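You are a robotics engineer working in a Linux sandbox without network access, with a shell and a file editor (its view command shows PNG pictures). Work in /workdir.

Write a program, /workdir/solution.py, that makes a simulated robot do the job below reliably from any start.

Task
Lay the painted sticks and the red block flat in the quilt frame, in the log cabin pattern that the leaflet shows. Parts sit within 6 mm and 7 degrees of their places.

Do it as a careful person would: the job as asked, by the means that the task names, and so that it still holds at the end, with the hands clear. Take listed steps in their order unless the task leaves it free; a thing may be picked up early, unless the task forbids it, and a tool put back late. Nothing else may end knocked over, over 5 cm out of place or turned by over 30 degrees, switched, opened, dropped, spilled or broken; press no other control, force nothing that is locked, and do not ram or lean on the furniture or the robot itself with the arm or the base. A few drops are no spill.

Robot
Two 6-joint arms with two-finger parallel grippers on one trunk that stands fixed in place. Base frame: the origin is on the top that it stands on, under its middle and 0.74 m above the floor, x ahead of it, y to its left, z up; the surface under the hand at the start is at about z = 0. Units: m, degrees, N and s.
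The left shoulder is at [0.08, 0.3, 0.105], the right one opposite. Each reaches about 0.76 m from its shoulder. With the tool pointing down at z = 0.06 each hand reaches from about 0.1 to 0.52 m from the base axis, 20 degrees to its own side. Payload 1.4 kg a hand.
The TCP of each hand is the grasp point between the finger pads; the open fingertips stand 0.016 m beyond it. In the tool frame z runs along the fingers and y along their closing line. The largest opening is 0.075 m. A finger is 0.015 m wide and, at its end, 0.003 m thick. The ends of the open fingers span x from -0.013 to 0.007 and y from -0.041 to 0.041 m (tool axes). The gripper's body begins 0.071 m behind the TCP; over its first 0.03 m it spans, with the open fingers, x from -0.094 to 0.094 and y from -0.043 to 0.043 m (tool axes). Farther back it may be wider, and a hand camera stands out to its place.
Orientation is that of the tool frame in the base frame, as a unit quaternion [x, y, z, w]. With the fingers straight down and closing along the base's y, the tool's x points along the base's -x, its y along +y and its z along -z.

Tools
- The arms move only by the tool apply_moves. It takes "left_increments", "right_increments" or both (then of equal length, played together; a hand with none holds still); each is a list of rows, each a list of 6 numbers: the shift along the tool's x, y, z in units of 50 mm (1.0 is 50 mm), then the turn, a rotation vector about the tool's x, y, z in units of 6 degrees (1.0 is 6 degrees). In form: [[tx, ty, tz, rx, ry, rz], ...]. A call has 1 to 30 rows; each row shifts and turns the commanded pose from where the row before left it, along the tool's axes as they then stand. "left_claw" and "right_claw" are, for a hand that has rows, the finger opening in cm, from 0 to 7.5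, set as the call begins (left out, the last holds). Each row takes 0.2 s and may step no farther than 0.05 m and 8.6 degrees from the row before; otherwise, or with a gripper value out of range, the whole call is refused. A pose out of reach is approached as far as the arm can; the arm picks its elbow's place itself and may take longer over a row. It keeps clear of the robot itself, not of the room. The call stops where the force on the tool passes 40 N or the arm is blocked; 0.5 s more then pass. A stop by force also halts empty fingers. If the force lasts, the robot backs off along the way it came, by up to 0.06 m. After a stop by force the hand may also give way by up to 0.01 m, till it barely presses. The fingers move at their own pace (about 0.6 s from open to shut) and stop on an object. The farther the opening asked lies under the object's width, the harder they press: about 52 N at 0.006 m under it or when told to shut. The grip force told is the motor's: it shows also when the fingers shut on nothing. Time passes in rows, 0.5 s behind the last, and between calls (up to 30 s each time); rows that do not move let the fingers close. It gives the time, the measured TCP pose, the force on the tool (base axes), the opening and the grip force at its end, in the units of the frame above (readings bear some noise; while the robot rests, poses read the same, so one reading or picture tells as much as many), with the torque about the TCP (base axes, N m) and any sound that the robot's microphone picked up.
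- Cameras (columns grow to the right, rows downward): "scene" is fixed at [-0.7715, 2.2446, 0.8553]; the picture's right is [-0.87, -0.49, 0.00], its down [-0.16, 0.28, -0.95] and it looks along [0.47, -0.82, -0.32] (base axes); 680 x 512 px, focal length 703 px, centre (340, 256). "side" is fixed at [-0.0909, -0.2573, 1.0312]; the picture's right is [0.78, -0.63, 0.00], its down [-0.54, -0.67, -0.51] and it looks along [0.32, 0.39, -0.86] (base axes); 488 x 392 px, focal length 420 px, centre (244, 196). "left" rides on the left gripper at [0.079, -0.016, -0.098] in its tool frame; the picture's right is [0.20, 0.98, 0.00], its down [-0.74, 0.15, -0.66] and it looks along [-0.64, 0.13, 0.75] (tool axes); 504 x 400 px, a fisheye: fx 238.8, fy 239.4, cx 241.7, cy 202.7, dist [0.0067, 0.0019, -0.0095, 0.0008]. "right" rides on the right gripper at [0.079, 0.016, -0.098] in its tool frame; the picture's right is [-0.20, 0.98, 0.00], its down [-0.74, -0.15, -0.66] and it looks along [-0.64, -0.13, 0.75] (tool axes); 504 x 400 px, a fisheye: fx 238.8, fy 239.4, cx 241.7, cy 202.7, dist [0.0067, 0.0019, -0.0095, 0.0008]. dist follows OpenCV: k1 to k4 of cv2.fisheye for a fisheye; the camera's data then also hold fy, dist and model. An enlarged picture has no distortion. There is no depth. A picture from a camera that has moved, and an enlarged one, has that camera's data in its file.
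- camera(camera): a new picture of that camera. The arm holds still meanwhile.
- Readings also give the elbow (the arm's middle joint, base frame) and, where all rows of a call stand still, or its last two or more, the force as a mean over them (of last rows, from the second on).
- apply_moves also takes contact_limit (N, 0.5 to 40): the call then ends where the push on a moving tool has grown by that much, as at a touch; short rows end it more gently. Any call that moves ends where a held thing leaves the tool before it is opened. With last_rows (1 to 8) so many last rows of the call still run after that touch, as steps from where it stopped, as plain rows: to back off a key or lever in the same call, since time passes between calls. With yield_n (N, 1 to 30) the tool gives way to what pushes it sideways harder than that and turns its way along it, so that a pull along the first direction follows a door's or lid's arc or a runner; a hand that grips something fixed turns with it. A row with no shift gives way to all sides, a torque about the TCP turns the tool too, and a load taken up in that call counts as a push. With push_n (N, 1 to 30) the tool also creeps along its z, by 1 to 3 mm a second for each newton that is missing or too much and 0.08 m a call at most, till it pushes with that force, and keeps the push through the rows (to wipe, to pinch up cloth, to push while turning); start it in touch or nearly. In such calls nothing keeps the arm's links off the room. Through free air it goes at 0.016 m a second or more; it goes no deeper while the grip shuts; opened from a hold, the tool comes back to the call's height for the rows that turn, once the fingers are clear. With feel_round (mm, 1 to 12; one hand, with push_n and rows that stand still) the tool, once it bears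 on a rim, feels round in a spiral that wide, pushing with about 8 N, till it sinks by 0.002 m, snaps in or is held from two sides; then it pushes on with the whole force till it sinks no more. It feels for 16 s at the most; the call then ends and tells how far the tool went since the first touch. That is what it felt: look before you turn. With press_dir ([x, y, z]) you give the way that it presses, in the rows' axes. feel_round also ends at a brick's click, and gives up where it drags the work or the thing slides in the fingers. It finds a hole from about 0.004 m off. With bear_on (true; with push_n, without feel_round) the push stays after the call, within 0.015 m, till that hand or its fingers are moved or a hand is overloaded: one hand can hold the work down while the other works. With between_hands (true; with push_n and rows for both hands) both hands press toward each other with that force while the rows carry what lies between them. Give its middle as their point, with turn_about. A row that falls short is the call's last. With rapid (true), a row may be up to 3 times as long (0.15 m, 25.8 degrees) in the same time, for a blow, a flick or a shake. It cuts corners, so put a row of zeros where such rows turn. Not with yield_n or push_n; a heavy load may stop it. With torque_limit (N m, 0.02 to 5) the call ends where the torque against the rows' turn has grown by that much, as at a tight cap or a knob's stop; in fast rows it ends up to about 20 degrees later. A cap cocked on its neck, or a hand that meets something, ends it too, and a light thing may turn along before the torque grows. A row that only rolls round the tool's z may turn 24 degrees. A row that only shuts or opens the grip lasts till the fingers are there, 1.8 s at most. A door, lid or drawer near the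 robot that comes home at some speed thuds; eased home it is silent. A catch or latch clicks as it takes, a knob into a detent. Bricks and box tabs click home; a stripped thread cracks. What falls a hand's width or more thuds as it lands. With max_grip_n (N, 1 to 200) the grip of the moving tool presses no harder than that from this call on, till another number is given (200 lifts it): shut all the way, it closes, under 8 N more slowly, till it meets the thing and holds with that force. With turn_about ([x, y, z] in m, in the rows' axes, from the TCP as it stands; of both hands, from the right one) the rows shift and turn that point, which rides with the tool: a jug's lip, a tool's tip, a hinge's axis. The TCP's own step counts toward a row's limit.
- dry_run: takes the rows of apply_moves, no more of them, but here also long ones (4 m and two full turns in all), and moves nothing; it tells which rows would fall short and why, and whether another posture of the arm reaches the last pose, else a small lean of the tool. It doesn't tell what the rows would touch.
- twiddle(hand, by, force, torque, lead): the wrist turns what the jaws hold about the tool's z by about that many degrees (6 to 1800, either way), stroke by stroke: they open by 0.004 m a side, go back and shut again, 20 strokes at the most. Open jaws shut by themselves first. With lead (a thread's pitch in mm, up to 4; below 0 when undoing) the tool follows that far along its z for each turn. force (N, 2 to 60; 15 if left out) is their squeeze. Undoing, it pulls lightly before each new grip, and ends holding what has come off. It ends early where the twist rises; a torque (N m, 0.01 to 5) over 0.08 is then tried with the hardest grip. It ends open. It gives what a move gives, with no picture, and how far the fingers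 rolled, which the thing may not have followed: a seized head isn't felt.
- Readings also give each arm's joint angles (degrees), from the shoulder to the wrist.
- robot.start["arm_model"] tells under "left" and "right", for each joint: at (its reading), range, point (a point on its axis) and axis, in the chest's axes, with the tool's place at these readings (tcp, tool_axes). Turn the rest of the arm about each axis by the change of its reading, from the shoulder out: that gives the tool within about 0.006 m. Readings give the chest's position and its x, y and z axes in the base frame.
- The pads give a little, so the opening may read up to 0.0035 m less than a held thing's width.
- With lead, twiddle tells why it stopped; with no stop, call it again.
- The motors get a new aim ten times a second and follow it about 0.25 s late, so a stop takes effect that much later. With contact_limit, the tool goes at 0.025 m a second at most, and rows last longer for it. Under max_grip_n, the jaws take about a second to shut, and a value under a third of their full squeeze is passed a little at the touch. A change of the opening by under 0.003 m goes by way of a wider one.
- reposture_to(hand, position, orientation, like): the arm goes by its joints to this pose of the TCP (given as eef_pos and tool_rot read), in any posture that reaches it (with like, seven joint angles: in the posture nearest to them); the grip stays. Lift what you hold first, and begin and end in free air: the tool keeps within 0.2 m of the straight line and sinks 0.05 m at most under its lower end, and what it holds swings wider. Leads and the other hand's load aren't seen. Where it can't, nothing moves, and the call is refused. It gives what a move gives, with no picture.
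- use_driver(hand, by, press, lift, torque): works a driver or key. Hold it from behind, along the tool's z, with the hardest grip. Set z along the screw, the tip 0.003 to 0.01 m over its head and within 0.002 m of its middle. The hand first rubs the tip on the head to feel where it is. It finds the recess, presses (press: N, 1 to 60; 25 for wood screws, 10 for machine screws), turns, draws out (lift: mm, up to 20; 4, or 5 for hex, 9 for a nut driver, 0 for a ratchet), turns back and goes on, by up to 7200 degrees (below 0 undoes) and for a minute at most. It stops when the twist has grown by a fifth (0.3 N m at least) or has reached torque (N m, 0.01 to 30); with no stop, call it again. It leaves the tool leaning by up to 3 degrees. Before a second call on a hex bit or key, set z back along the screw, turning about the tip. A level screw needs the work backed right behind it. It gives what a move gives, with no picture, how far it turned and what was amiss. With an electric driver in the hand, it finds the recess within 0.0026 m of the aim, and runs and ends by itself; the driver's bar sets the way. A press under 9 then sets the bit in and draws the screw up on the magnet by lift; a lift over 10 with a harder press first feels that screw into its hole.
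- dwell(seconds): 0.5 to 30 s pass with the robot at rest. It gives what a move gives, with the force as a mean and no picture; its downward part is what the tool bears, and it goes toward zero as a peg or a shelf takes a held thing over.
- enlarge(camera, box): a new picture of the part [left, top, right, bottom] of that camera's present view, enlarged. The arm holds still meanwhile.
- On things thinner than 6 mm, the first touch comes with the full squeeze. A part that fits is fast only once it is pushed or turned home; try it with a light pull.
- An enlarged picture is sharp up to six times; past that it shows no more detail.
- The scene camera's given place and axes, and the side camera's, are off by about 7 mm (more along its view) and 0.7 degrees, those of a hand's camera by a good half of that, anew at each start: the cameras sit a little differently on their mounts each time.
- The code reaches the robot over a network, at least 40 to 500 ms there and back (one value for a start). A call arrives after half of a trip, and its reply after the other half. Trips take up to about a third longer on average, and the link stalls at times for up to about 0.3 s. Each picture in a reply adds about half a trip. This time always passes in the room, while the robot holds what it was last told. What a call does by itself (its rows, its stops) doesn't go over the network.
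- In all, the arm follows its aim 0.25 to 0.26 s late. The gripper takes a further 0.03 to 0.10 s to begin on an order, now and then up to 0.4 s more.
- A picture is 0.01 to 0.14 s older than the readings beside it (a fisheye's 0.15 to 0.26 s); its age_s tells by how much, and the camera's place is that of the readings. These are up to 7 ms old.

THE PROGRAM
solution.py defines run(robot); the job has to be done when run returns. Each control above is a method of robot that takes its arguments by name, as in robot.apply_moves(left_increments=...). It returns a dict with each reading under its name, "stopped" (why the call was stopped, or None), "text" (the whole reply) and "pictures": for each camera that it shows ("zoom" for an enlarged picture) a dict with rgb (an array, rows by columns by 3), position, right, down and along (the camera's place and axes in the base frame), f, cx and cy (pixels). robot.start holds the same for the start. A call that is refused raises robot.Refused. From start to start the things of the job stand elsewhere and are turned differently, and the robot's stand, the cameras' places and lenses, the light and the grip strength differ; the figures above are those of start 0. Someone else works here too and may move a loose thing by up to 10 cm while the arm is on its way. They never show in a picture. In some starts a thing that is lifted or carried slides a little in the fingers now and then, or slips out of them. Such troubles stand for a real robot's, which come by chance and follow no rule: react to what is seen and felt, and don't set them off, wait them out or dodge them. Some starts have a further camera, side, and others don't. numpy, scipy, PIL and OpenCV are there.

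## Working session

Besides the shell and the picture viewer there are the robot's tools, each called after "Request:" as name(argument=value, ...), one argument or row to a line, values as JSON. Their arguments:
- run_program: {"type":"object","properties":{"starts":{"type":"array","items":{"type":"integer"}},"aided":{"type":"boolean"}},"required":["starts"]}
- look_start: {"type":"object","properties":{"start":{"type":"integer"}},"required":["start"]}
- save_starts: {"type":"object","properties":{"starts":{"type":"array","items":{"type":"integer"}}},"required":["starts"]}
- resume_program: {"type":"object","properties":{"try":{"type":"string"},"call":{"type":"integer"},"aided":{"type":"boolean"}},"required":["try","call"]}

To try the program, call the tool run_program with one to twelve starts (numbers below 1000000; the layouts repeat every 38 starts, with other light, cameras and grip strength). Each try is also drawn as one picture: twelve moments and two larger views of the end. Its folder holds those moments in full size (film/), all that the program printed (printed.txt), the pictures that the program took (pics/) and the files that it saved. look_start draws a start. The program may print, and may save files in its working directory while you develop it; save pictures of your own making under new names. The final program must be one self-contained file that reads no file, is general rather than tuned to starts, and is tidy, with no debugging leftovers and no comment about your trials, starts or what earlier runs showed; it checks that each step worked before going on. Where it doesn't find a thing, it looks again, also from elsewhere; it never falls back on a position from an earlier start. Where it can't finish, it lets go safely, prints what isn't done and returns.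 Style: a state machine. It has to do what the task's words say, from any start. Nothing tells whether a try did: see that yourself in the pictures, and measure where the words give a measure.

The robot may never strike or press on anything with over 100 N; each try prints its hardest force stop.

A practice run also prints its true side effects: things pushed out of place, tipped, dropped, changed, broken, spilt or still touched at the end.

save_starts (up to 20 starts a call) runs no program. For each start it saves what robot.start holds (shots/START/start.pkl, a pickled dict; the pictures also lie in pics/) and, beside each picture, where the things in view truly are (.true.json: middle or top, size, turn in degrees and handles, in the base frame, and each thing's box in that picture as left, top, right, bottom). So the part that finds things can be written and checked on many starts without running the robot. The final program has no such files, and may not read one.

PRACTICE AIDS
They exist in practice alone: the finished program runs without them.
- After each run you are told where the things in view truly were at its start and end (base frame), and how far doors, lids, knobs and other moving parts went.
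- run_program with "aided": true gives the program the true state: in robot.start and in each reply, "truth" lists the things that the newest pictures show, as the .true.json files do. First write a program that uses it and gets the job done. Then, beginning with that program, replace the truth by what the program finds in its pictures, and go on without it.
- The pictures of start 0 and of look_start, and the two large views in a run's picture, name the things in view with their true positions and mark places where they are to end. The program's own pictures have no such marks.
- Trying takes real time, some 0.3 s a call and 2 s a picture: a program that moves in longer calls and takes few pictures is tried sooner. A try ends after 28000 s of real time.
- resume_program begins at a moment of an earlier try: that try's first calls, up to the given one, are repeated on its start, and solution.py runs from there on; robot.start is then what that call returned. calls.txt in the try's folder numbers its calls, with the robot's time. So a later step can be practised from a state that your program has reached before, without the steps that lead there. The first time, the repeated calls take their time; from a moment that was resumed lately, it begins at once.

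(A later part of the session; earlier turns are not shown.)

```bash
cd /workdir; cat src/p80_planning.py
```

```text
# --------------------------------------------------------------------------- planning

HOVER = 26 * MM
RELEASE = 7 * MM


def hand_poses(along, heading, pitch, lean, height):
    """Tool poses in a part's axes, with the lowest corner of the shut fingers at this height."""
    height = height + 6 * MM * np.abs(np.sin(pitch)) + 3 * MM * np.abs(np.sin(lean))
    return (shift(along, 0, height) @ turn(2, heading) @ turn(0, lean) @ turn(1, pitch) @ DOWN
            @ shift(0, 0, -TIP))


def grasps(part, exact):
    """Ways to hold a part, with their costs. Those that are not exact only serve to move it."""
    span = max(part.half[0] - (22 if exact else 10) * MM, 0)
    along, heading, pitch, lean, skew, depth = grid(
        np.linspace(-span, span, 7 if span > 20 * MM else 3 if span else 1),
        np.arange(0, 2 * np.pi, part.period), DEG * np.arange(-45, 46, 7.5),
        *([[0], [0], [7 * MM if part.is_block else 10.5 * MM]] if exact else
          [DEG * np.arange(-18, 19, 9), DEG * np.array([-16, 0, 16]), [7 * MM, 11 * MM]]))
    costs = (along / 0.05) ** 2 + (pitch / 0.5) ** 2 + (lean / 0.2) ** 2 + (skew / 0.2) ** 2 + (depth < 9 * MM)
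    depth = depth + (3 * MM + part.half[1] / 2) * np.abs(np.sin(lean))
    return hand_poses(along, heading + skew, pitch, lean, part.half[2] - depth), costs


def ledges(part, lead):
    """How high above the frame's floor the rim or the neighbour stands at the leading and the other end."""
    ends = carry(part.slot, np.outer((1, -1), np.r_[lead, 0] * (part.half + 5 * MM)))
    return np.where(np.abs(ends[:, :2]).max(1) > FRAME_INNER, FRAME_TOP - FRAME_FLOOR - 1 * MM, SECTION)


def insertion(world, part, lead, gap):
    """The part's poses on its way in: it hovers, one end (a corner of the block) dips in, slides
    to its wall, the other end dips in, and it goes down."""
    near, far = ledges(part, lead)
    over = far + 3.5 * MM + 0.04 * part.half[0]
    last = 8.5 * MM if part.is_block else -1 * MM
    advance, front, back = np.array([
        (-3.6 * MM, near + 10 * MM, over + 14 * MM), (-3.6 * MM, near - 4 * MM, over), (0, near - 4 * MM, over),
        (0, near - 5.5 * MM, far - 5.5 * MM), (0, last, last)]).T
    slope = np.arcsin((back - front) / (2 * part.half[0]))
    corner = np.r_[lead, -1] * part.half
    return (world.frame.pose @ part.slot @ shift(*corner) @ shift(advance * lead[0], advance * lead[1] + gap, front)
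            @ turn(1, lead[0] * slope) @ turn(0, -lead[1] * slope) @ shift(*-corner))


@dataclass
class Pick:
    """A way to take a part: the tool's pose in the part's axes and the opening to come with."""

    arm: Arm
    grasp: np.ndarray
    opening: float
    direct: bool


class Planner:
    """Chooses among sampled hand poses by reach and clearance; after failures it chooses less strictly."""

    def __init__(self, world):
        self.world, self.random, self.whim = world, np.random.default_rng(0), 0

    def costs(self, arm, poses, opening, *ignored):
        """Dear near a joint's end or an obstacle, infinite where the tool cannot be."""
        readings = arm.model.readings_for(poses.reshape(-1, 4, 4))
        room = arm.kinematics.room(readings)
        gaps = np.zeros(len(room))
        openings = np.broadcast_to(opening, poses.shape[:-2]).ravel()
        reachable = np.flatnonzero(room > 0)
        for first in range(0, len(reachable), 1000):
            some = reachable[first:first + 1000]
            gaps[some] = self.world.clearance(arm, readings[some], openings[some], *ignored)
        costs = (8 * DEG / (np.abs(room) + 4 * DEG)) ** 2 + (4 * MM / np.maximum(gaps, 0.5 * MM)) ** 2
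        return np.where(gaps > 0.7 * MM, costs, np.inf).reshape(poses.shape[:-2])

    def ranked(self, costs, count):
        """Indices of the cheapest finite costs."""
        costs = costs + self.whim * self.random.random(costs.shape)
        order = np.argsort(costs, axis=None)[:count]
        return [np.unravel_index(index, costs.shape) for index in order if np.isfinite(costs.flat[index])]

    def permitted(self, arm, pose):
        """Whether the robot lets the arm come down to this pose."""
        goal = arm.model.readings_for(pose)
        above = [arm.tucked(end * (0.6, 1, 1, 1, 1, 1)) for end in (arm.readings, goal)]
        return arm.allows(np.array([*above, arm.raised(goal, HOVER), goal]))

    def pick_costs(self, arm, part, tools):
        """The cost of coming down on the part with each tool pose, and the best opening for it."""
        openings = 2 * part.half[1] + MM * np.array([8, 12, 17])
        liftable = arm.kinematics.room(arm.model.readings_for(shift(z=HOVER) @ tools)) > -2 * DEG
        costs = np.full((len(tools), len(openings)), np.inf)
        costs[liftable] = self.costs(arm, np.repeat(tools[liftable, None], len(openings), 1), openings)
        return costs.min(1), openings[costs.argmin(1)]

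    def ways_in(self, part):
        """The end to lead with and the gap to leave at the part's side, with their costs.
        It is cheaper to press towards where the frame stood at first, so that it does not wander."""
        gaps = [gap for gap in MM * np.array([11, 26, 42]) if gap < self.world.leeway(part) - 20 * MM] or [0.0]
        ways = list(itertools.product(itertools.product((-1, 1), (-1, 1) if part.is_block else (0,)), gaps))
        astray = (inv(self.world.frame.pose @ part.slot) @ self.world.frame_home @ part.slot)[:2, 3]
        return ways, np.array([60 * gap + 0.5 * (np.dot(lead, astray) < -5 * MM) for lead, gap in ways])

    def slot_costs(self, arm, part, held_by):
        """The cost of laying the part, for each way in (rows) and each grasp (columns)."""
        ways, costs = self.ways_in(part)
        stages = np.array([insertion(self.world, part, *way)[[0, 2, 4]] for way in ways])
        tools = stages[:, :, None] @ held_by
        return costs[:, None] + self.costs(arm, tools, 2 * part.half[1] + RELEASE, part).max(1)

    def way_in(self, arm, part, grasp):
        """The best way in that the robot permits with this grasp, or None."""
        ways, _ = self.ways_in(part)
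        for index, _ in self.ranked(self.slot_costs(arm, part, grasp[None]), 6):
            if self.permitted(arm, insertion(self.world, part, *ways[index])[-1] @ grasp):
                return ways[index]

    def direct_pick(self, part):
        """A grasp with which one arm can both take the part and lay it."""
        held_by, base_costs = grasps(part, exact=True)
        costs, openings = zip(*(self.pick_costs(arm, part, part.pose @ held_by) for arm in self.world.arms))
        costs = np.array(costs) + base_costs
        for arm, row in zip(self.world.arms, costs):
            if np.isfinite(row).any():
                row[np.isfinite(row)] += self.slot_costs(arm, part, held_by[np.isfinite(row)]).min(0)
        for side, index in self.ranked(np.where(costs < 14 + 4 * self.whim, costs, np.inf), 8):
            arm, grasp = self.world.arms[side], held_by[index]
            if self.permitted(arm, part.pose @ grasp) and self.way_in(arm, part, grasp):
                return Pick(arm, grasp, openings[side][index], True)

    def relay_pick(self, part):
        """A grasp with which an arm can take the part to a handier spot."""
        held_by, base_costs = grasps(part, exact=False)
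        costs, openings = zip(*(self.pick_costs(arm, part, part.pose @ held_by) for arm in self.world.arms))
        for side, index in self.ranked(np.array(costs) + base_costs, 60)[::4]:
            arm, grasp = self.world.arms[side], held_by[index]
            if self.permitted(arm, part.pose @ grasp) and self.spot(arm, part, grasp) is not None:
                return Pick(arm, grasp, openings[side][index], False)

    def spot(self, arm, part, grasp):
        """A free spot where the arm can put the part down, and from which it can then be laid."""
        world = self.world
        x, y, yaw = grid(np.arange(0.1, 0.5, 0.02), np.arange(-0.45, 0.65, 0.02), DEG * np.arange(0, 360, 15))
        spots = flat_pose(x, y, yaw)
        spots[:, 2, 3] = world.floor(spots[:, :3, 3]) + part.rest
        room = distances(carry(spots, spine(part, 13)), world.solids(arm, part), FAR + part.half[1]).min(1) - part.half[1]
        spots, room = spots[room > 12 * MM], room[room > 12 * MM]
        costs = self.reach_costs(arm, spots @ grasp) + 300 * np.maximum(21 * MM - room, 0)
        costs += 3 * np.linalg.norm(spots[:, :2, 3] - world.frame.pose[:2, 3], axis=1)
        costs += 40 * np.maximum(0.19 - np.linalg.norm(spots[:, :2, 3], axis=1), 0)
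        spots, costs = spots[np.isfinite(costs)], costs[np.isfinite(costs)]
        held_by, base_costs = grasps(part, exact=True)
        onward = np.full(len(spots), 30.0)
        for other in world.arms:
            laying = self.slot_costs(other, part, held_by).min(0) + base_costs
            for index, in self.ranked(laying, 40)[::3]:
                onward = np.minimum(onward, laying[index] + self.reach_costs(other, spots @ held_by[index]))
        best = np.array(self.ranked(costs + onward, 200), int).ravel()
        costs = (costs + onward)[best] + self.costs(arm, spots[best] @ grasp, 2 * part.half[1] + RELEASE, part)
        return next((spot for index in self.ranked(costs, 30)[::3]
                     if self.permitted(arm, (spot := spots[best[index]]) @ grasp)), None)

    def reach_costs(self, arm, tools):
        """A quick cost from reach alone, keeping away from the arm's base."""
        room = arm.kinematics.room(arm.model.readings_for(shift(z=HOVER) @ tools))
        free = (room > 2 * DEG) & (np.linalg.norm(tools[:, :2, 3] - arm.kinematics.base, axis=1) > 0.2)
        return np.where(free, (14 * DEG / (np.abs(room) + 4 * DEG)) ** 2, np.inf)

    def shove(self, part, start, end, headings, leans=(0,), ignored=()):
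        """An arm and two tool poses that take its shut fingertips from start to end (poses of the tips)."""
        heading, pitch, lean = grid(headings, DEG * np.arange(-45, 46, 15), leans)
        tools = np.array([start, end])[:, None] @ hand_poses(0, heading, pitch, lean, 0)
        costs = np.array([self.costs(arm, tools[0], SHUT, *ignored) + self.costs(arm, tools[1], SHUT, part, *ignored)
                          for arm in self.world.arms]) + (pitch / 0.5) ** 2 + (lean / 0.2) ** 2
        for side, index in self.ranked(costs, 10):
            arm = self.world.arms[side]
            if self.permitted(arm, tools[1, index]):
                return arm, tools[:, index]
        raise Trouble(f"no hand can push the {part.name}")

    def tug(self, part):
        """An arm, and the tool poses with which its shut fingers draw the part to a handier place."""
        centre = part.pose[:3, 3]
        arm = min(self.world.arms, key=lambda arm: abs(np.linalg.norm(centre[:2] - arm.kinematics.base) - 0.36))
        bearing, length = grid(DEG * np.arange(0, 360, 15), np.arange(0.03, 0.14, 0.025))
        moves = np.linspace(0, 1, 6)[:, None] * (length * [np.cos(bearing), np.sin(bearing), 0 * length]).T[:, None]
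        sweep = carry(part.pose, spine(part)) + moves[:, :, None]
        room = distances(sweep, self.world.solids(arm, part), 21 * MM + part.half[1]).min(-1) - part.half[1]
        reach = np.linalg.norm((centre + moves[:, -1])[:, :2] - arm.kinematics.base, axis=1)
        costs = 100 * np.maximum(np.abs(reach - 0.36) - 0.14, 0) - 150 * room[:, -1] + 5 * length
        costs[room.min(1) < np.minimum(room[:, 0], 6 * MM) - 1 * MM] = np.inf
        for index, in self.ranked(costs, 20):
            # Best hook the fingertips behind the part; failing that, bear on its top.
            way = moves[index, -1] / length[index]
            edge = np.min(part.half[:2] / (np.abs(way @ part.pose[:3, :2]) + 1e-9))
            for behind in (edge + 9 * MM, 0, 5 * MM - edge):
                tools = self.stroke(arm, part, centre + moves[index] - behind * way + (0, 0, part.half[2] - 7 * MM))
                if tools is not None:
                    return arm, tools
        raise Trouble("no hand can get at it")

    def stroke(self, arm, part, tips):
        """Tool poses that take the shut fingertips through these points, leaning no more than they must."""
        x, y = (tips[:, :2] - arm.kinematics.base).T
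        tilts, rolls = grid(DEG * np.array([-40, -20, 0, 20, 40]), DEG * np.arange(-90, 91, 30))
        pitches = DEG * np.arange(0, 68, 4)
        tools = ((shift(*tips.T) @ turn(2, np.arctan2(y, x)))[:, None] @ turn(1, -pitches) @ DOWN
                 @ (turn(0, tilts) @ turn(2, rolls))[:, None, None] @ shift(0, 0, -TIP))
        costs = self.costs(arm, tools, SHUT, part) + 4 * pitches
        for best, in self.ranked(costs.min(2).max(1) + 3 * np.abs(tilts), 1):
            return tools[best, np.arange(len(tips)), costs[best].argmin(1)]

    def outlooks(self, arm, count=1500):
        """Sampled postures that hold the camera well above the table and clear of everything."""
        azimuth, out, height, pitch, tilt, roll = self.random.uniform(
            (-105 * DEG, 0.19, 0.1, -40 * DEG, -22 * DEG, -108 * DEG), (105 * DEG, 0.45, 0.27, 10 * DEG, 22 * DEG, 108 * DEG),
            (count, 6)).T
        readings = arm.kinematics.inverse(shift(*arm.kinematics.base) @ turn(2, azimuth) @ shift(out, 0, height)
                                          @ turn(1, pitch) @ turn(0, tilt) @ DOWN @ turn(2, roll))
        readings = readings[arm.kinematics.room(readings) > 2 * DEG]
        return readings[self.world.clearance(arm, readings, OPEN) > 22 * MM]

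    def over(self, pose, current):
        """An arm (the current one if it is handy) and a tool pose that points at a place."""
        options = []
        for arm in self.world.arms:
            x, y = pose[:2, 3] - arm.kinematics.base
            tools = shift(*pose[:3, 3]) @ turn(2, np.arctan2(y, x)) @ turn(1, DEG * np.arange(30, -46, -15)) @ DOWN
            costs = self.costs(arm, shift(z=2 * HOVER) @ tools, OPEN) + 3 * (1 + tools[:, 2, 2]) + 2 * (arm is not current)
            options.append((costs.min(), arm, tools[costs.argmin()]))
        return min(options, key=lambda option: option[0])[1:]

    def nearby(self, arm, tool, count=300):
        """Sampled postures some way above a tool pose, with what it costs to stray to each."""
        strays = self.random.normal(size=(count, 6)) * self.random.random((count, 1))
        readings = arm.raised(arm.model.readings_for(tool) + strays * DEG * np.array([6, 0, 8, 12, 8, 15]),
                              self.random.uniform(0.04, 0.13, count))
        fine = np.flatnonzero(arm.kinematics.room(readings) > 0)
        if len(fine):
            fine = fine[self.world.room(arm, readings[fine], arm.opening if arm.held else OPEN) > 15 * MM]
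        if len(fine) < 5:
            return (outlooks := self.outlooks(arm)), np.zeros(len(outlooks))
        return readings[fine], np.linalg.norm(strays[fine], axis=1)
```

```bash
cd /workdir; cat src/p90_job.py
```

```text
# --------------------------------------------------------------------------- the job

def likeness_of(postures, posture, scale):
    """How much alike the views from these postures are to that from one of them, from 0 to 1."""
    return np.exp(-(((postures - posture) / (scale * DEG * np.array([40, 40, 50, 40, 25, 70]))) ** 2).sum(1))


class Job:
    """The state machine: each state is a method that gives the next state, or None at the end."""

    ROUNDS_PER_PART = 16
    MOST_TROUBLES = 60

    def __init__(self, robot):
        self.robot = robot
        self.arms = [Arm(robot, hand) for hand in ("left", "right")]
        self.world = World(self.arms)
        self.scout, self.planner = Scout(self.world), Planner(self.world)
        self.arm, self.part, self.pick = None, None, None
        self.shots, self.frame_sightings, self.charted = [], [], False
        self.rounds, self.tries, self.pushes, self.troubles = 0, 0, 0, 0

    def run(self, state):
        while state:
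            try:
                state = state()
            except (Trouble, self.robot.Refused) as trouble:
                print(f"{self.part.name if self.part else 'survey'}: {trouble}")
                self.troubles += 1
                state = self.recover if self.troubles < self.MOST_TROUBLES else self.finish if state != self.finish else None

    # ----- moving and looking

    def travel(self, arm, goal, opening=None):
        arm.follow(self.world.route(arm, goal, max(arm.opening, opening or 0.0)), opening)
        arm.resync()

    def park(self, arm):
        """Fold the arm away, as far to its own side as there is room."""
        outward = np.sign(arm.kinematics.base[1])
        goals = np.array([arm.tucked(np.r_[outward * azimuth * DEG, np.zeros(5)]) for azimuth in (40, 20, 0)])
        free = self.world.clearance(arm, goals, OPEN) > 22 * MM
        self.travel(arm, goals[free.argmax() if free.any() else -1])
        arm.rest = arm.readings

    def use(self, arm):
        if self.arm not in (None, arm):
            self.park(self.arm)
        self.arm = arm

    def look(self):
        shot = self.arm.look(self.world.robot_solids(self.arm))
        return shot, shot.picture()

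    def looks_at(self, points, tool, count):
        """Look at these points from good places above a tool pose, a different one each time."""
        arm = self.arm
        postures, strays = self.planner.nearby(arm, tool)
        quality = self.scout.view_quality(arm, postures, points, arm.opening if arm.held else OPEN)
        costs = 12 * (quality == 0).mean(1) - 5 * quality.mean(1) + 0.3 * strays
        for _ in range(count):
            best, = self.planner.ranked(costs, 1)[0]
            costs += 3 * likeness_of(postures, postures[best], 0.35)
            with contextlib.suppress(NoWay):
                self.travel(arm, postures[best], None if arm.held else OPEN)
            yield self.look()

    def tour(self, arm, points, needs, count, decay=0.3):
        """Take pictures from ever new postures, each showing most of what still needs seeing."""
        self.use(arm)
        postures = self.planner.outlooks(arm)
        quality = self.scout.view_quality(arm, postures, points, arm.opening if arm.held else OPEN)
        novelty = np.ones(len(postures))
        for _ in range(count):
            way = np.abs(postures - arm.readings).max(1)
            best = np.argmax(quality @ needs * novelty / (4 + way))
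            novelty *= 1 - likeness_of(postures, postures[best], 1.0)
            with contextlib.suppress(NoWay):
                self.travel(arm, postures[best], None if arm.held else OPEN)
                needs *= decay ** (1.5 * quality[best])
            yield self.look()

    def table_points(self):
        x, y = grid(np.arange(0.02, 0.72, 0.04), np.arange(-1, 1, 0.04))
        points = np.c_[x, y, np.full(len(x), 0.4)]
        return points[self.world.borders(points) > -0.3] * (1, 1, 0)

    def frame_points(self):
        return carry(self.world.frame.pose, self.world.frame.outlines[0].points[::4])

    # ----- states: getting to know the table and the arms

    def begin(self):
        for arm in self.arms:
            arm.anchor()
            self.park(arm)
        return self.survey

    def survey(self):
        """Look round the table, and find the frame roughly."""
        points = self.table_points()
        needs = np.ones(len(points))
        for arm in self.arms:
            self.shots += [shot for shot, _ in self.tour(arm, points, needs, 6)]
        sightings = [each for shot in self.shots if (each := self.scout.sight_frame(shot, shot.picture(), True))]
        if not sightings:
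            raise Trouble("the frame is not to be seen")
        self.scout.place_frame(max(sightings, key=lambda each: each.merit).pose)
        return self.calibrate

    def calibrate(self):
        """See the frame from many postures, and work out each arm's errors from that."""
        points, models = self.frame_points(), [arm.model for arm in self.arms]
        for arm in self.arms[::-1]:
            self.shots += [shot for shot, _ in self.tour(arm, points, np.ones(len(points)), 7, decay=1)]
            arm.model.find_fingertips([shot for shot in self.shots if shot.model is arm.model])
        for rough in (True, False):
            self.frame_sightings = [each for shot in self.shots
                                    if (each := self.scout.sight_frame(shot, shot.picture(), rough))]
            if any(sum(each.shot.model is model for each in self.frame_sightings) < 3 for model in models):
                raise Trouble("the frame shows in too few pictures")
            calibrate(models, self.frame_sightings)
        self.world.frame_home = None
        self.scout.place_frame(self.frame_sightings[-1].pose)
        return self.chart

    def chart(self):
        """Find the leaflet, the trays and the parts, and refine the calibration on the parts."""
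        world, scout = self.world, self.scout
        self.find_furniture()
        points = self.table_points()
        needs = np.ones(len(points))
        for shot in self.shots:
            arm = next(arm for arm in self.arms if arm.model is shot.model)
            needs *= 0.3 ** scout.view_quality(arm, shot.readings[None], points, OPEN)[0]
        for arm in self.arms:
            self.shots += [shot for shot, _ in self.tour(arm, points, needs, 4)]
        self.find_furniture()
        for shot in self.shots:
            for sighting in scout.sight_parts(shot, shot.picture(), world.parts):
                sighting.thing.sightings.append(sighting)
        landmarks = [each for part in world.parts for each in scout.believe(part) if each.range < 0.4]
        calibrate([arm.model for arm in self.arms], self.frame_sightings + landmarks)
        for part in world.parts:
            scout.believe(part)
        scout.place_frame(self.frame_sightings[-1].pose)
        world.trays = find_trays(self.shots)
        self.charted = True
        return self.choose

    def find_furniture(self):
        self.world.leaflet, self.world.trays = find_leaflet(self.shots), find_trays(self.shots)

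    # ----- states: one part after the other

    def choose(self):
        """Decide what the next part in the leaflet's order needs."""
        world = self.world
        if not world.loose():
            return self.finish
        part = world.loose()[0]
        if part is not self.part:
            self.part, self.rounds, self.pushes, self.planner.whim = part, 0, 0, 0
        self.rounds += 1
        if self.rounds > self.ROUNDS_PER_PART:
            return self.finish
        if part.pose is None:
            return self.search
        return self.check if world.in_lane(part, part.pose) else self.plan

    def plan(self):
        """Find a way to take the part."""
        part, self.pushes = self.part, 0
        self.pick = self.planner.direct_pick(part) or self.planner.relay_pick(part)
        return self.approach if self.pick else self.drag

    def search(self):
        """Look for the part all over the table."""
        points = self.table_points()
        needs = np.ones(len(points))
        for arm in sorted(self.arms, key=lambda arm: arm is not self.arm):
            for shot, picture in self.tour(arm, points, needs, 8):
                if self.part in self.scout.scan(shot, picture):
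                    return self.choose
        raise Trouble("it is not to be seen")

    def confirm(self, tool):
        """Look at the part from above a tool pose; tells whether it lies about where it was thought."""
        part, was = self.part, self.part.pose
        corners = carry(was, box_corners(part.half + 8 * MM))
        if not any(part in self.scout.scan(shot, picture) or self.scout.track_part(shot, picture, part, was)
                   for shot, picture in self.looks_at(np.vstack([corners, carry(was, spine(part, 4))]), tool, 2)):
            self.scout.doubt(part)
            return False
        part.pose = part.pose @ turn(2, wrap(yaw_of(inv(was) @ part.pose), part.period) - yaw_of(inv(was) @ part.pose))
        return np.abs(carry(part.pose, spine(part)) - carry(was, spine(part))).max() < 12 * MM

    def approach(self):
        """Make sure of where the part lies, and that the fingers have room beside it."""
        part, pick = self.part, self.pick
        self.use(pick.arm)
        if not self.confirm(part.pose @ pick.grasp):
            return self.choose
        (cost,), (pick.opening,) = self.planner.pick_costs(pick.arm, part, (part.pose @ pick.grasp)[None])
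        return self.grasp if cost < 16 else self.choose

    def grasp(self):
        """Come down on the part, shut the fingers and lift it."""
        arm, part = self.arm, self.part
        goal = part.pose @ self.pick.grasp
        self.travel(arm, arm.raised(arm.model.readings_for(goal), HOVER), self.pick.opening)
        arm.settle(shift(z=15 * MM) @ goal)
        if arm.go(goal)[2] > 3.5 * MM:
            raise Trouble("the fingers came down on something")
        arm.set_fingers(SHUT)
        if abs(arm.opening - 2 * part.half[1]) > 6 * MM:
            raise Trouble("the fingers did not get it")
        arm.held, arm.hold, part.sightings = part, squared(inv(arm.tool) @ part.pose), []
        self.tries = 0
        arm.follow(arm.raised(arm.readings, HOVER + 6 * MM), speed=0.06)
        if not self.scout.track_hold(arm, self.look()[1]):
            print(f"{part.name}: it does not show clearly in the fingers")
        return self.bring if self.pick.direct else self.put_down

    def put_down(self):
        """Lay the held part on a free spot, to take it anew from there."""
        arm, part = self.arm, self.part
        spot = self.planner.spot(arm, part, inv(arm.hold))
        if spot is None:
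            raise Trouble("there is no free spot for it")
        self.travel(arm, arm.model.readings_for(shift(z=HOVER) @ spot @ inv(arm.hold)))
        self.scout.track_hold(arm, self.look()[1])
        if arm.go(shift(z=0.5 * MM) @ spot @ inv(arm.hold))[2] > 6 * MM:
            raise Trouble("it came down on something")
        self.let_go()
        part.pose = flat_pose(*part.pose[:2, 3], yaw_of(part.pose), spot[2, 3])
        return self.choose

    def let_go(self):
        arm = self.arm
        part, arm.held = arm.held, None
        part.pose = arm.tool @ arm.hold
        arm.set_fingers(2 * part.half[1] + RELEASE)
        arm.go(shift(z=HOVER) @ arm.tool)

    def bring(self):
        """Carry the part over the frame, and see where that stands now."""
        arm, part = self.arm, self.part
        way = self.planner.way_in(arm, part, inv(arm.hold))
        if way is None:
            return self.put_down
        tool = insertion(self.world, part, *way)[1] @ inv(arm.hold)
        if any(self.scout.track_frame(*view) for view in self.looks_at(self.frame_points(), tool, 2)):
            return self.insert
        return self.find_frame

    def find_frame(self):
        """Look for the frame round its last place."""
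        x, y = grid(*[np.linspace(-0.2, 0.2, 9)] * 2)
        points = carry(self.world.frame.pose, np.c_[x, y, 0 * x])
        for shot, picture in self.tour(self.arm, points, np.ones(len(points)), 5, decay=0.7):
            if self.scout.track_frame(shot, picture):
                return self.bring if self.arm.held else self.choose
        raise Trouble("the frame is not to be seen")

    def insert(self):
        """Work the part in between its neighbours, and let it go when it is down."""
        arm, part, world, scout = self.arm, self.part, self.world, self.scout
        way = self.planner.way_in(arm, part, inv(arm.hold))
        if way is None:
            return self.put_down
        hover = insertion(world, part, *way)[0] @ inv(arm.hold)
        self.travel(arm, arm.model.readings_for(hover))
        shot, picture = self.look()
        scout.track_hold(arm, picture)
        if not scout.track_frame(shot, picture):
            raise Trouble("the frame does not show below it")
        tools = insertion(world, part, *way) @ inv(arm.hold)
        if np.linalg.norm(tools[0, :3, 3] - hover[:3, 3]) > 12 * MM:
            return self.bring
        arm.settle(shift(z=7 * MM) @ tools[1], within=1.2 * MM)
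        if arm.go(tools[1], speed=0.015)[2] > 2.5 * MM:
            raise Trouble("its first end did not dip in")
        # Feel for the wall. Stay pressed to it while the other end dips, then ease off, or friction holds it up.
        lead = (world.frame.pose @ part.slot)[:3, :2] * way[0]
        reach = np.abs(way[0]) * 4.5 * MM
        for _ in range(2):
            miss = lead.T @ arm.go(shift(*lead @ reach) @ tools[2], speed=0.012)
            wall = reach + miss
            free = (miss > -1.8 * MM) & (reach > 0)
            if not free.any():
                break
            reach = reach + 3 * MM * free
        arm.go(shift(*lead @ (wall + 2 * MM)) @ tools[2:4], speed=0.012)
        arm.go(shift(*lead @ (wall - 0.8 * MM)) @ tools[4], speed=0.015)
        scout.track_hold(arm, self.look()[1])
        ends = carry(inv(world.frame.pose @ part.slot) @ arm.tool @ arm.hold,
                     np.outer((1, -1), np.r_[way[0], 0] * part.half))
        if np.any(ends[:, 2] > ledges(part, way[0]) - 3 * MM):
            raise Trouble("it did not go down")
        self.let_go()
        part.pose = world.frame.pose @ part.slot @ shift(y=way[1])
        self.pushes = 0
        return self.press if part.is_block else self.check

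    def check(self):
        """See how the part lies in the frame."""
        part, world, scout = self.part, self.world, self.scout
        expected = inv(world.frame.pose) @ part.pose
        points = np.vstack([carry(part.pose, box_corners(part.half + 8 * MM)), self.frame_points()[::4]])
        arm, tool = self.planner.over(part.pose, self.arm)
        self.use(arm)
        framed = False
        for shot, picture in self.looks_at(points, tool, 3):
            if scout.track_frame(shot, picture):
                framed = True
                if scout.track_part(shot, picture, part, world.frame.pose @ expected) or part in scout.scan(shot, picture):
                    break
        else:
            part.pose, part.sightings = None, []
            if not framed:
                return self.find_frame
            raise Trouble("it does not show in the frame")
        part.sightings = []
        _, gap, height, roll, pitch, yaw = world.offset(part, part.pose)
        if not world.in_lane(part, part.pose) or self.pushes > 4:
            return self.plan
        if height + abs(pitch) * part.half[0] + abs(roll) * part.half[1] > 4 * MM:
            return self.press if self.pushes < 2 else self.plan
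        if gap + abs(yaw) * part.half[0] > (2 + self.pushes) * MM and not part.is_block:
            return self.push
        world.set_laid(world.laid + [part])
        return self.choose

    def press(self):
        """Press the part down with the shut fingers, where it stands highest."""
        part = self.part
        self.pushes += 1
        points = carry(part.pose, spine(part, 3) * 0.7 + (0, 0, part.half[2]))
        top = points[1] if part.is_block else points[points[:, 2].argmax()]
        tips = flat_pose(*top[:2], yaw_of(part.pose), FRAME_FLOOR + SECTION + 4 * MM)
        arm, (_, end) = self.planner.shove(part, shift(z=HOVER) @ tips, tips, np.arange(4) * np.pi / 2)
        self.use(arm)
        self.travel(arm, arm.model.readings_for(shift(z=HOVER) @ end), SHUT)
        arm.go(shift(z=-10 * MM) @ end, speed=0.02)
        arm.go(shift(z=HOVER) @ end)
        part.pose = flat_pose(*part.pose[:2, 3], yaw_of(part.pose), part.slot[2, 3])
        return self.check

    def push(self):
        """Push the stick sideways against its wall with the shut fingers."""
        part, world = self.part, self.world
        self.pushes += 1
        slot, gap = world.frame.pose @ part.slot, world.offset(part, part.pose)[1]
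        touch = part.half[1] + 4.2 * MM
        arm, (start, end) = self.planner.shove(part, slot @ shift(y=touch + gap + 5 * MM), slot @ shift(y=touch),
                                               (0, np.pi), DEG * np.array([-15, 0, 15]))
        self.use(arm)
        self.travel(arm, arm.model.readings_for(shift(z=HOVER) @ start), SHUT)
        if arm.go(start)[2] > 3.5 * MM:
            raise Trouble("the fingers came down on something")
        outward = -slot[:3, 1]
        arm.go(shift(*(2.5 * MM * outward)) @ end, speed=0.015)
        back = shift(*(-3 * MM * outward)) @ end
        arm.go([back, shift(z=HOVER) @ back])
        part.pose = slot
        return self.check

    def drag(self):
        """Draw a part that no hand can grasp where it lies to a place where one can."""
        part = self.part
        arm, tools = self.planner.tug(part)
        self.use(arm)
        if not self.confirm(tools[0]):
            return self.choose
        arm, tools = self.planner.tug(part)
        self.use(arm)
        self.travel(arm, arm.raised(arm.model.readings_for(tools[0]), HOVER), SHUT)
        arm.go(tools[0], speed=0.03)
        arm.go(tools[1:], speed=0.04)
        arm.follow(arm.raised(arm.readings, HOVER + 6 * MM), speed=0.06)
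        start, end = carry(tools[[0, -1]], [(0, 0, TIP)])[:, 0]
        part.pose, part.sightings = shift(*(end - start)) @ part.pose, []
        self.confirm(tools[-1])
        return self.choose

    # ----- states: troubles and the end

    def recover(self):
        """Lift the hand clear, and go on from what it then holds."""
        arm = self.arm
        self.planner.whim += 1
        if arm:
            if arm.held and arm.opening < 2 * arm.held.half[1] - 6 * MM:
                arm.held.pose, arm.held = None, None
            if not arm.held and 6 * MM < arm.opening < 50 * MM:
                arm.set_fingers(arm.opening + 4 * MM)
            if arm.tool[2, 3] < 0.06:
                arm.follow(arm.raised(arm.readings, HOVER), speed=0.06)
            arm.anchor()
        if not self.charted:
            return self.survey
        if arm.held:
            self.rounds, self.tries = self.rounds + 1, self.tries + 1
            self.scout.track_hold(arm, self.look()[1])
            if self.rounds <= self.ROUNDS_PER_PART:
                return self.bring if self.tries % 3 else self.put_down
            return self.finish
        return self.choose

    def finish(self):
        """Clear the hands away and tell what is left undone."""
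        if self.arm and self.arm.held:
            self.put_down()
        if self.arm:
            self.park(self.arm)
        left = [part.name for part in self.world.loose()]
        print("Not laid: " + ", ".join(left) if left else "All parts lie in the frame.")


def run(robot):
    job = Job(robot)
    job.run(job.begin)
```

```bash
cd /workdir; cat dev/devkit.py dev/sol_dev.py dev/sub.py dev/sum.py dev/lg.sh dev/show.py dev/ofs.py dev/build.sh
```

```text
"""dev wrapper: logs states, calls, fits; pickles the job for resuming."""
import os,sys,time,pickle,json,traceback
os.environ['OMP_NUM_THREADS']=os.environ['OPENBLAS_NUM_THREADS']='1'
import numpy as np,cv2
cv2.setNumThreads(1)
import quilt as Q
from quilt import *
np.set_printoptions(precision=1,suppress=True,linewidth=200)
U=np.r_[[1e3]*3,[1/DEG]*3]
class G: calls=0;clock=0;f=None;looks=0;truth={};job=None;dir='.'
def log(*a):
    if G.f: print(*a,file=G.f,flush=True)
class Rob:
    def __init__(s,r): s.r=r;s.start=r.start;s.Refused=r.Refused
    def __getattr__(s,n):
        def f(**k):
            r=getattr(s.r,n)(**k);G.calls+=1;G.clock=r.get('clock',G.clock)
            if r.get('truth'): G.truth={t['name']:t for t in r['truth']}
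            if r.get('stopped'): log('   STOP',G.calls,r['stopped'])
            if n=='dry_run' and 'would fall' in r['text']: log('   dry',r['text'][:150].replace('\n',' '))
            t=r.get('text','')
            for line in t.split('\n'):
                if 'out of reach' in line and n!='dry_run': log('   SHORT',G.calls,line[line.index(':')+1:][:150],'q',r.get(line.split()[0]+'_joint angles'))
                if 'sound' in line or 'heard' in line or 'thud' in line: log('   SOUND',G.calls,line[:150])
            G.last=r
            return r
        return f
RGB={}
class P(pickle.Pickler):
    def persistent_id(s,o):
        if isinstance(o,Rob): return ('robot',)
        if isinstance(o,np.ndarray) and o.nbytes>150000:
            if id(o) not in RGB:
                f=os.path.abspath(f'st/a{len(RGB)}.npy');np.save(f,o);RGB[id(o)]=(f,o)
            return ('npy',RGB[id(o)][0])
def load(f,robot=None):
    C={}
    class UP(pickle.Unpickler):
        def persistent_load(s,p):
            if p[0]=='robot': return robot
            if p[1] not in C:
                C[p[1]]=np.load(p[1]) if p[0]=='npy' else cv2.imread(p[1])[...,::-1].copy();RGB[id(C[p[1]])]=(p[1],C[p[1]])
            return C[p[1]]
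    return UP(open(f,'rb')).load()
def hook(cls,name,after):
    f=getattr(cls,name)
    def g(*a,**k):
        r=f(*a,**k);after(r,*a,**k);return r
    setattr(cls,name,g)
def install():
    def fit(r,pic,thing,guess,spread,reach,solids=()):
        if getattr(pic,'n',None) is None: return
        pic.fits.append((thing.name,np.vstack([pic.project(carry(r.pose,o.points)) for o in thing.outlines]).astype(np.float32),r.good() or len(r.visible)>4 and r.firm()))
        pickle.dump(pic.fits,open(f'st/l{pic.n}.fit','wb'))
        if sys._getframe(2).f_code.co_name.startswith('track'):
            log('     fit',sys._getframe(2).f_code.co_name[6:],thing.name[:12],'d',to_vector(inv(guess)@r.pose)*U,*(('vis',r.visible,'sup',r.support) if len(r.visible)==4 else ('%.1f/%.1f'%(r.support.sum(),r.visible.sum()),'firm' if r.firm() else 'WEAK')),'str %.1f'%r.strain)
    hook(Picture,'fit',fit)
    def look(r,job):
        r[1].n=G.calls;r[1].fits=[];cv2.imwrite(f'st/l{G.calls}.png',r[0].rgb[...,::-1]);s=r[0]
        pickle.dump(dict(hand=job.arm.hand,readings=s.readings,trend=s.trend,opening=s.opening,screens=s.screens,truth=G.truth),open(f'st/l{G.calls}.shot','wb'))
        log('   look',G.calls,job.arm.hand,'tcp',job.arm.tool[:3,3]*1e3)
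    hook(Job,'look',look)
    hook(Arm,'go',lambda r,arm,*a,**k:log('   go',G.calls,sys._getframe(2).f_code.co_name,'miss',r*1e3,'F',G.last.get(arm.hand+'_wrist_force')))
    def sent(r,arm,*a,**k):
        d=(arm.aim-arm.readings)/DEG
        if abs(d).max()>2.5 or abs(d-np.clip(d,*(arm.LAG/DEG))).max()>.5 and arm.tool[2,3]>.045: log('   DEV',G.calls,d,'q',arm.readings/DEG)
    hook(Arm,'send',sent)
    hook(Arm,'set_fingers',lambda r,arm,o:log('   fingers',G.calls,'%.1f -> %.1f'%(o*1e3,arm.opening*1e3)))
    hook(Arm,'anchor',lambda r,arm:log('   anchor',G.calls,sys._getframe(2).f_code.co_name))
    hook(World,'offset',lambda r,w,p,q:log('   offset',r*U) if sys._getframe(2).f_code.co_name=='check' else 0)
    hook(Planner,'way_in',lambda r,*a:log('   way',r) if sys._getframe(2).f_code.co_name=='insert' else 0)
STATES='plan locate nudge begin survey calibrate chart choose search approach grasp put_down bring find_frame insert check push press drag recover inspect finish'.split()
def describe(job,n):
    p=job.part;x=''
    if n in('approach','drag') and p.pose is not None:
        x=f'at {p.pose[:3,3]*1e3} yaw {yaw_of(p.pose)/DEG:.0f}'
        if n=='approach': k=job.pick;x+=f' {k.arm.hand} {"direct" if k.direct else "RELAY"} grasp {to_vector(k.grasp)[:3]*1e3} z {k.grasp[:3,2].round(2).tolist()} open {k.opening*1e3:.0f}'
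    return (p.name if p else '')+' '+x
def report(job):
    T=G.truth
    if 'quilt frame' not in T: return
    f=T['quilt frame'];y=yaw_of(job.world.frame.pose);F=flat_pose(*f['centre'][:2],y+wrap(f['yaw']*DEG-y,np.pi/2));out=[]
    for p in job.world.parts:
        if p.name in T:
            t=T[p.name];o=inv(F@p.slot)@flat_pose(*t['centre'][:2],t['yaw']*DEG,t['centre'][2]);out.append((np.linalg.norm(o[:3,3])*1e3,abs(wrap(yaw_of(o),p.period))/DEG,t['tilt']))
    log('TRUTH n',len(out),'worst mm/deg/tilt',np.max(out,0))
def main(robot,resume=None,after=None,until=None):
    os.makedirs('st',exist_ok=True);G.f=open('log.txt','w');robot=Rob(robot);install()
    if resume:
        G.calls,first,job=load(resume,robot)
    else: job,first=Job(robot),'begin'
    G.job=job
    for n in STATES:
        if hasattr(Job,n):
            def mk(n,f):
                def g(self):
                    if until and until(self,n): return None
                    log(f'{G.calls} t={G.clock:.0f} cpu={time.process_time():.0f} {n.upper()}',describe(self,n))
                    if self.charted or n in('chart','calibrate'): P(open(f'st/s{G.calls}_{n}.pkl','wb')).dump((G.calls,n,self))
                    try: r=f(self)
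                    except (Trouble,robot.Refused) as e: log('   TROUBLE',e);raise
                    if n=='chart':
                        w=self.world;log('   leaflet',w.leaflet and w.leaflet.pose[:2,3]*1e3,'trays',[(t.pose[:2,3]*1e3,(t.boxes[0][1][1]*1e3).round(),(t.boxes[1][1][1]*1e3).round()) for t in w.trays],'frame',w.frame.pose[:2,3]*1e3,[sum(e.shot.model is a.model for e in self.frame_sightings) for a in self.arms])
                        log('   seen',{p.name[0]+p.paint[:3]:(len(self.scout.believe(p)),len(p.sightings)) for p in w.parts})
                    return r
                g.__name__=n;return g
            setattr(Job,n,mk(n,getattr(Job,n)))
    try:
        if after: after(job,robot)
        else: job.run(getattr(job,first))
    except Exception: log(traceback.format_exc());raise
    finally:
        log('END',G.calls,G.clock,'laid',len(job.world.laid),'troubles',job.troubles)
    if robot.start.get('truth'): robot.camera(camera='scene');report(job)
import sys
sys.path.insert(0,'/workdir/dev')
import devkit
def run(robot):
    devkit.main(robot,until=lambda job,n:job.troubles>8 or job.rounds>9)
def sub(f,a,b,n=1):
    f='/workdir/'+(f if '/' in f else next('src/'+x for x in __import__('os').listdir('/workdir/src') if x.startswith('p'+f)))
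    s=open(f).read();assert s.count(a)>=1,(f,a);open(f,'w').write(s.replace(a,b) if n==0 else s.replace(a,b,n))
def between(f,a,b,new):
    f='/workdir/'+(f if '/' in f else next('src/'+x for x in __import__('os').listdir('/workdir/src') if x.startswith('p'+f)))
    s=open(f).read();i=s.index(a);j=s.index(b,i+1) if b else len(s);open(f,'w').write(s[:i]+new+s[j:])
import sys,glob,re
for d in sorted(glob.glob('/workdir/runs/'+sys.argv[1]+'*'),key=lambda d:int(d.split('start')[-1])):
    L=open(d+'/log.txt').read().split('\n');print('==',d.split('/')[-1]);seq=[];cur=None
    ab=dict(SEARCH='S',APPROACH='a',GRASP='g',PUT_DOWN='D',BRING='b',FIND_FRAME='F',INSERT='i',CHECK='c',PUSH='p',PRESS='P',DRAG='G',RECOVER='R',INSPECT='I',SURVEY='V',CALIBRATE='K',CHART='H',NUDGE='N',LOCATE='L')
    for l in L:
        m=re.match(r'(\d+) t=(\d+) cpu=(\d+) ([A-Z_]+) ?(\w+)? ?(\w+)?',l)
        if m:
            n=m[5] and m[5][0]+m[6][:3]
            if m[4]!='CHOOSE' and n!=cur: cur=n;seq.append(f' {n}@{m[1]}:')
            seq.append(ab.get(m[4],''))
        elif 'TROUBLE' in l: seq.append('['+l.split('TROUBLE ')[1][-28:]+']')
        elif 'SHORT' in l: seq.append('<'+l.split('SHORT ')[1][:110]+'>' if len(sys.argv)>2 else '<s>')
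        elif 'SOUND' in l: seq.append('<snd>')
        elif l.startswith(('END','TRUTH','Traceback')): seq.append('\n'+l)
    print(''.join(seq))
#!/bin/bash
# lg.sh RUN from to
awk -v a=$2 -v b=$3 '/^[0-9]+ t=/{n=$1} n>=a&&n<=b' /workdir/runs/$1*/log.txt | grep -v "CHOOSE" | sed 's/ cpu=[0-9]*//; s/np.float64//g; s/  */ /g; s/ stick//; s/quilt frame //' | cut -c1-${4:-170}
import sys,pickle,glob,cv2,numpy as np
# show.py scale RUN N N RUN N ...
k=float(sys.argv[1]);ims=[]
for n in sys.argv[2:]:
    if '_' in n: d=glob.glob('/workdir/runs/'+n.replace('_','_start'))[0];tag=n;continue
    I=cv2.resize(cv2.imread(f'{d}/st/l{n}.png'),None,fx=k,fy=k,interpolation=cv2.INTER_CUBIC if k>1 else cv2.INTER_AREA)
    try: F=pickle.load(open(f'{d}/st/l{n}.fit','rb'))
    except Exception: F=[]
    for name,px,ok in F:
        if 'frame' in name: px=px[:144:2]
        for u in px[::2]:
            if np.isfinite(u).all() and abs(u).max()<2000: cv2.circle(I,tuple(int(round(x)) for x in ((u+.5)*k-.5)*16),8,(0,255,0) if ok else (0,0,255),-1,cv2.LINE_AA,4)
    cv2.putText(I,tag+' '+n,(5,18),0,.55,(0,255,255),2);ims.append(I)
c=max(1,int(1550//ims[0].shape[1]));c=min(c,len(ims))
while len(ims)%c: ims.append(0*ims[0])
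cv2.imwrite('/workdir/v/a.png',np.vstack([np.hstack(ims[i:i+c]) for i in range(0,len(ims),c)]))
from lib import *
import devkit,quilt,os
def job_at(run,n):
    d=glob.glob(f'/workdir/runs/{run}*')[0]+'/st/'
    f=max((f for f in glob.glob(d+'s*.pkl') if int(f.split('/s')[-1].split('_')[0])<=n),key=os.path.getmtime)
    return devkit.load(f)[2],d
def shot_at(job,d,n):
    s=pickle.load(open(d+f'l{n}.shot','rb'));rgb=cv2.imread(d+f'l{n}.png')[...,::-1].copy()
    arm=next(a for a in job.arms if a.hand==s['hand']);arm.readings,arm.trend,arm.opening=s['readings'],s['trend'],s['opening']
    sh=Shot(arm.model,rgb,s['readings'],s['trend'],s['opening'],s['screens']);sh.truth=s['truth'];return arm,sh,sh.picture()
#!/bin/bash
cat /workdir/src/p*.py > /workdir/dev/quilt.py
```

```bash
cd /workdir; python dev/sum.py 018; grep -h -B12 "off its mark" runs/018_start*/log.txt | grep -v "fit \|look" | sed 's/  */ /g' | cut -c1-170 | head -70
```

```text
== 018_start0
VKH lbla@92:agbicpc sbla@132:agDagbicpc lwhi@187:agbicpc swhi@219:agbicpc lblu@256:agbicpc sblu@302:agbicpc lbei@341:agbicpc sbei@374:SGag[ arm stays 4 mm off its mark]RagDagbicpc lpur@449:agDagbicpc spur@499:agbi[frame does not show below it]Rbi[frame does not show below it]Rbi[frame does not show below it]RDagbi[frame does not show below it]Rbi[frame does not show below it]Rbi[frame does not show below it]RDagbi[frame does not show below it]R
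END 592 1138.8 laid 9 troubles 8
TRUTH n 15 worst mm/deg/tilt [599.7  89.    7. ]
== 018_start7
VKH lbla@94:agDagbicpc sbla@143:agbi[it did not go down]Rbicpc lwhi@202:agbicpc swhi@234:agbicpc lblu@267:agDagbicpc sblu@316:agDagbi[ arm stays 6 mm off its mark]Rbicpc lbei@373:agbicpc sbei@408:ag[ arm stays 5 mm off its mark]Rag[ arm stays 5 mm off its mark]Ragbicpc lpur@464:agbicpc spur@497:agDagbicpc lpin@546:agbi[frame does not show below it]Rbicpc spin@585:agDagbicpc ltea@632:agDagbi[frame does not show below it]Rbi[frame does not show below it]Rbi[frame does not show below it]RDagbi[frame does not show below it]
END 694 1335.7 laid 12 troubles 9
TRUTH n 15 worst mm/deg/tilt [495.2  83.    7. ]
== 018_start9
VKH lbla@92:agDagbicpc sbla@139:aagbicpc lwhi@181:agDagbicpc swhi@229:agbicpcpc lblu@266:agDagbicpc sblu@316:agbicpc lbei@353:agbicpc sbei@385:agbicpc lpur@414:agDagbicpc spur@465:agbicpc lpin@502:agDagbicpc spin@552:agbicpcpc ltea@597:aagbi[frame does not show below it]Rbi[ arm stays 3 mm off its mark]Rbi[frame does not show below it]RDagbicpc stea@678:agbicpc lyel@708:aagDagbi[frame does not show below it]Rbi[frame does not show below it]Rbi[frame does not show below it]RDagbi[frame does not show below it]Rbi[frame does not show below it]Rbi[frame does not show below it]
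END 782 1818.5 laid 14 troubles 9
TRUTH n 15 worst mm/deg/tilt [398.  18.  10.]
== 018_start12
VKH lbla@93:ag[ngers came down on something]Ragbicpc sbla@147:agDagbicpc lwhi@202:agbi[frame does not show below it]Rbicpc swhi@244:agbicpc lblu@274:ag[ arm stays 4 mm off its mark]Ragbicpc sblu@322:agbicpc lbei@365:agbicpc sbei@402:agbicpc lpur@440:agbicpc spur@476:agbicpc lpin@515:GGag[ngers came down on something]RagDagbicagbicpc spin@627:agDagbi[frame does not show below it]Rbi[frame does not show below it]Rbi[frame does not show below it]RDagbi[frame does not show below it]Rbi[frame does not show below it]
END 703 1267.7 laid 11 troubles 9
TRUTH n 15 worst mm/deg/tilt [414.3  53.    7. ]
 anchor 392 resync
393 t=794 cpu=93 CHOOSE short beige stick 
393 t=794 cpu=93 PLAN short beige stick 
393 t=794 cpu=94 APPROACH short beige stick at [450.1 783.2 8.5] yaw 175 left RELAY grasp [52. 2.2 14. ] z [-0.5, -0.14, -0.86] open 30
 DEV 394 [ 0.2 -0.9 1. -0.2 0.5 -0.2] q [ 64.8 52.3 35.4 67.2 21.9 -109.9]
 anchor 395 resync
396 t=800 cpu=94 GRASP short beige stick 
 go 398 settle miss [-0.3 1.3 3.9] F [-3.3, -8.4, -1.2]
 go 399 settle miss [-1.2 1.1 2.3] F [-0.1, 0.1, 1.8]
 go 400 settle miss [-1.1 -0.6 -3.3] F [-0.9, -0.5, 0.2]
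 TROUBLE the left arm stays 4 mm off its mark
--
 offset [ 0.3 -0.1 0.5 0.2 -0.7 -0.1]
274 t=552 cpu=83 CHOOSE short white stick 
274 t=552 cpu=83 PLAN long blue stick 
275 t=552 cpu=83 APPROACH long blue stick at [402.5 -79.4 13.3] yaw -1 left direct grasp [-20.8 0. 15.5] z [0.26, 0.0, -0.97] open 35
277 t=556 cpu=84 GRASP long blue stick 
 go 279 settle miss [0.7 0.8 1.8] F [-5.6, 7.3, -1.9]
 go 280 settle miss [ 0.8 -1.2 0.5] F [-1.9, 2.6, 1.1]
 go 281 settle miss [-1.2 3. -1.8] F [3.5, -4.7, 1.3]
 TROUBLE the left arm stays 4 mm off its mark
--
339 t=686 cpu=99 BRING short blue stick 
341 t=691 cpu=99 INSERT short blue stick 
 way ((1, 0), np.float64(0.026000000000000002))
 go 344 settle miss [0.9 1.3 1.2] F [0.4, -0.1, 2.0]
 go 345 settle miss [ 0.5 1.6 -0.7] F [-1.7, 5.2, -0.4]
 go 346 settle miss [ 3. -2.6 3.9] F [4.5, -3.5, 1.1]
 TROUBLE the left arm stays 6 mm off its mark
--
 anchor 410 resync
411 t=818 cpu=105 GRASP short beige stick 
 DEV 412 [ 0.1 1.5 -0.9 0.5 0.3 0.2] q [67.8 49.4 34.2 77.4 0.9 -3.5]
 anchor 413 resync
 DEV 414 [-0.1 1.4 -2. 1.3 -0.3 -0.1] q [67.5 53. 29.7 81.4 0.7 -4. ]
 go 414 settle miss [ 1.7 -1.5 1.6] F [-2.1, -5.2, -1.2]
 anchor 415 resync
 DEV 416 [ 0.2 1.2 -1.2 0.7 0. 0.5] q [67.8 53.2 28.9 81.9 0.7 -3.8]
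 go 416 settle miss [ 0. -0.4 3.2] F [-3.2, -9.1, -1.8]
 anchor 417 resync
 go 418 settle miss [ 1.4 -0.3 4.3] F [-2.2, -4.8, 0.0]
 TROUBLE the right arm stays 5 mm off its mark
--
421 t=832 cpu=105 CHOOSE short beige stick 
421 t=832 cpu=106 PLAN short beige stick 
421 t=832 cpu=106 APPROACH short beige stick at [247.7 179.1 13.9] yaw 72 right direct grasp [-14.8 0. 15.5] z [0.26, 0.0, -0.97] open 35
423 t=834 cpu=106 GRASP short beige stick 
 DEV 424 [-0.1 1.1 -0.9 0.4 0.4 -0.5] q [67.6 49.7 33.1 78.3 0.8 -3.6]
 anchor 425 resync
 DEV 426 [ 0.1 1.1 -1.2 0.8 0.2 -0.2] q [67.9 53.2 29. 81.8 0.7 -3.9]
 go 426 settle miss [-2.8 1.1 2.9] F [-3.7, -8.2, -3.0]
 anchor 427 resync
 go 428 settle miss [-1.3 -0.5 1.4] F [-3.6, -8.2, -2.4]
 go 429 settle miss [-1. 3.1 3.3] F [-2.6, -5.9, -0.8]
 TROUBLE the right arm stays 5 mm off its mark
--
620 t=1476 cpu=128 BRING long teal stick 
622 t=1480 cpu=128 INSERT long teal stick 
 way ((-1, 0), np.float64(0.026000000000000002))
 go 625 settle miss [ 1.1 -2. -2.2] F [3.7, 4.7, 1.6]
 go 626 settle miss [1.9 1.2 0.9] F [-0.3, -3.0, -1.7]
 go 627 settle miss [ 0.6 -1.6 -3. ] F [4.1, 5.4, 0.7]
 TROUBLE the right arm stays 3 mm off its mark
```

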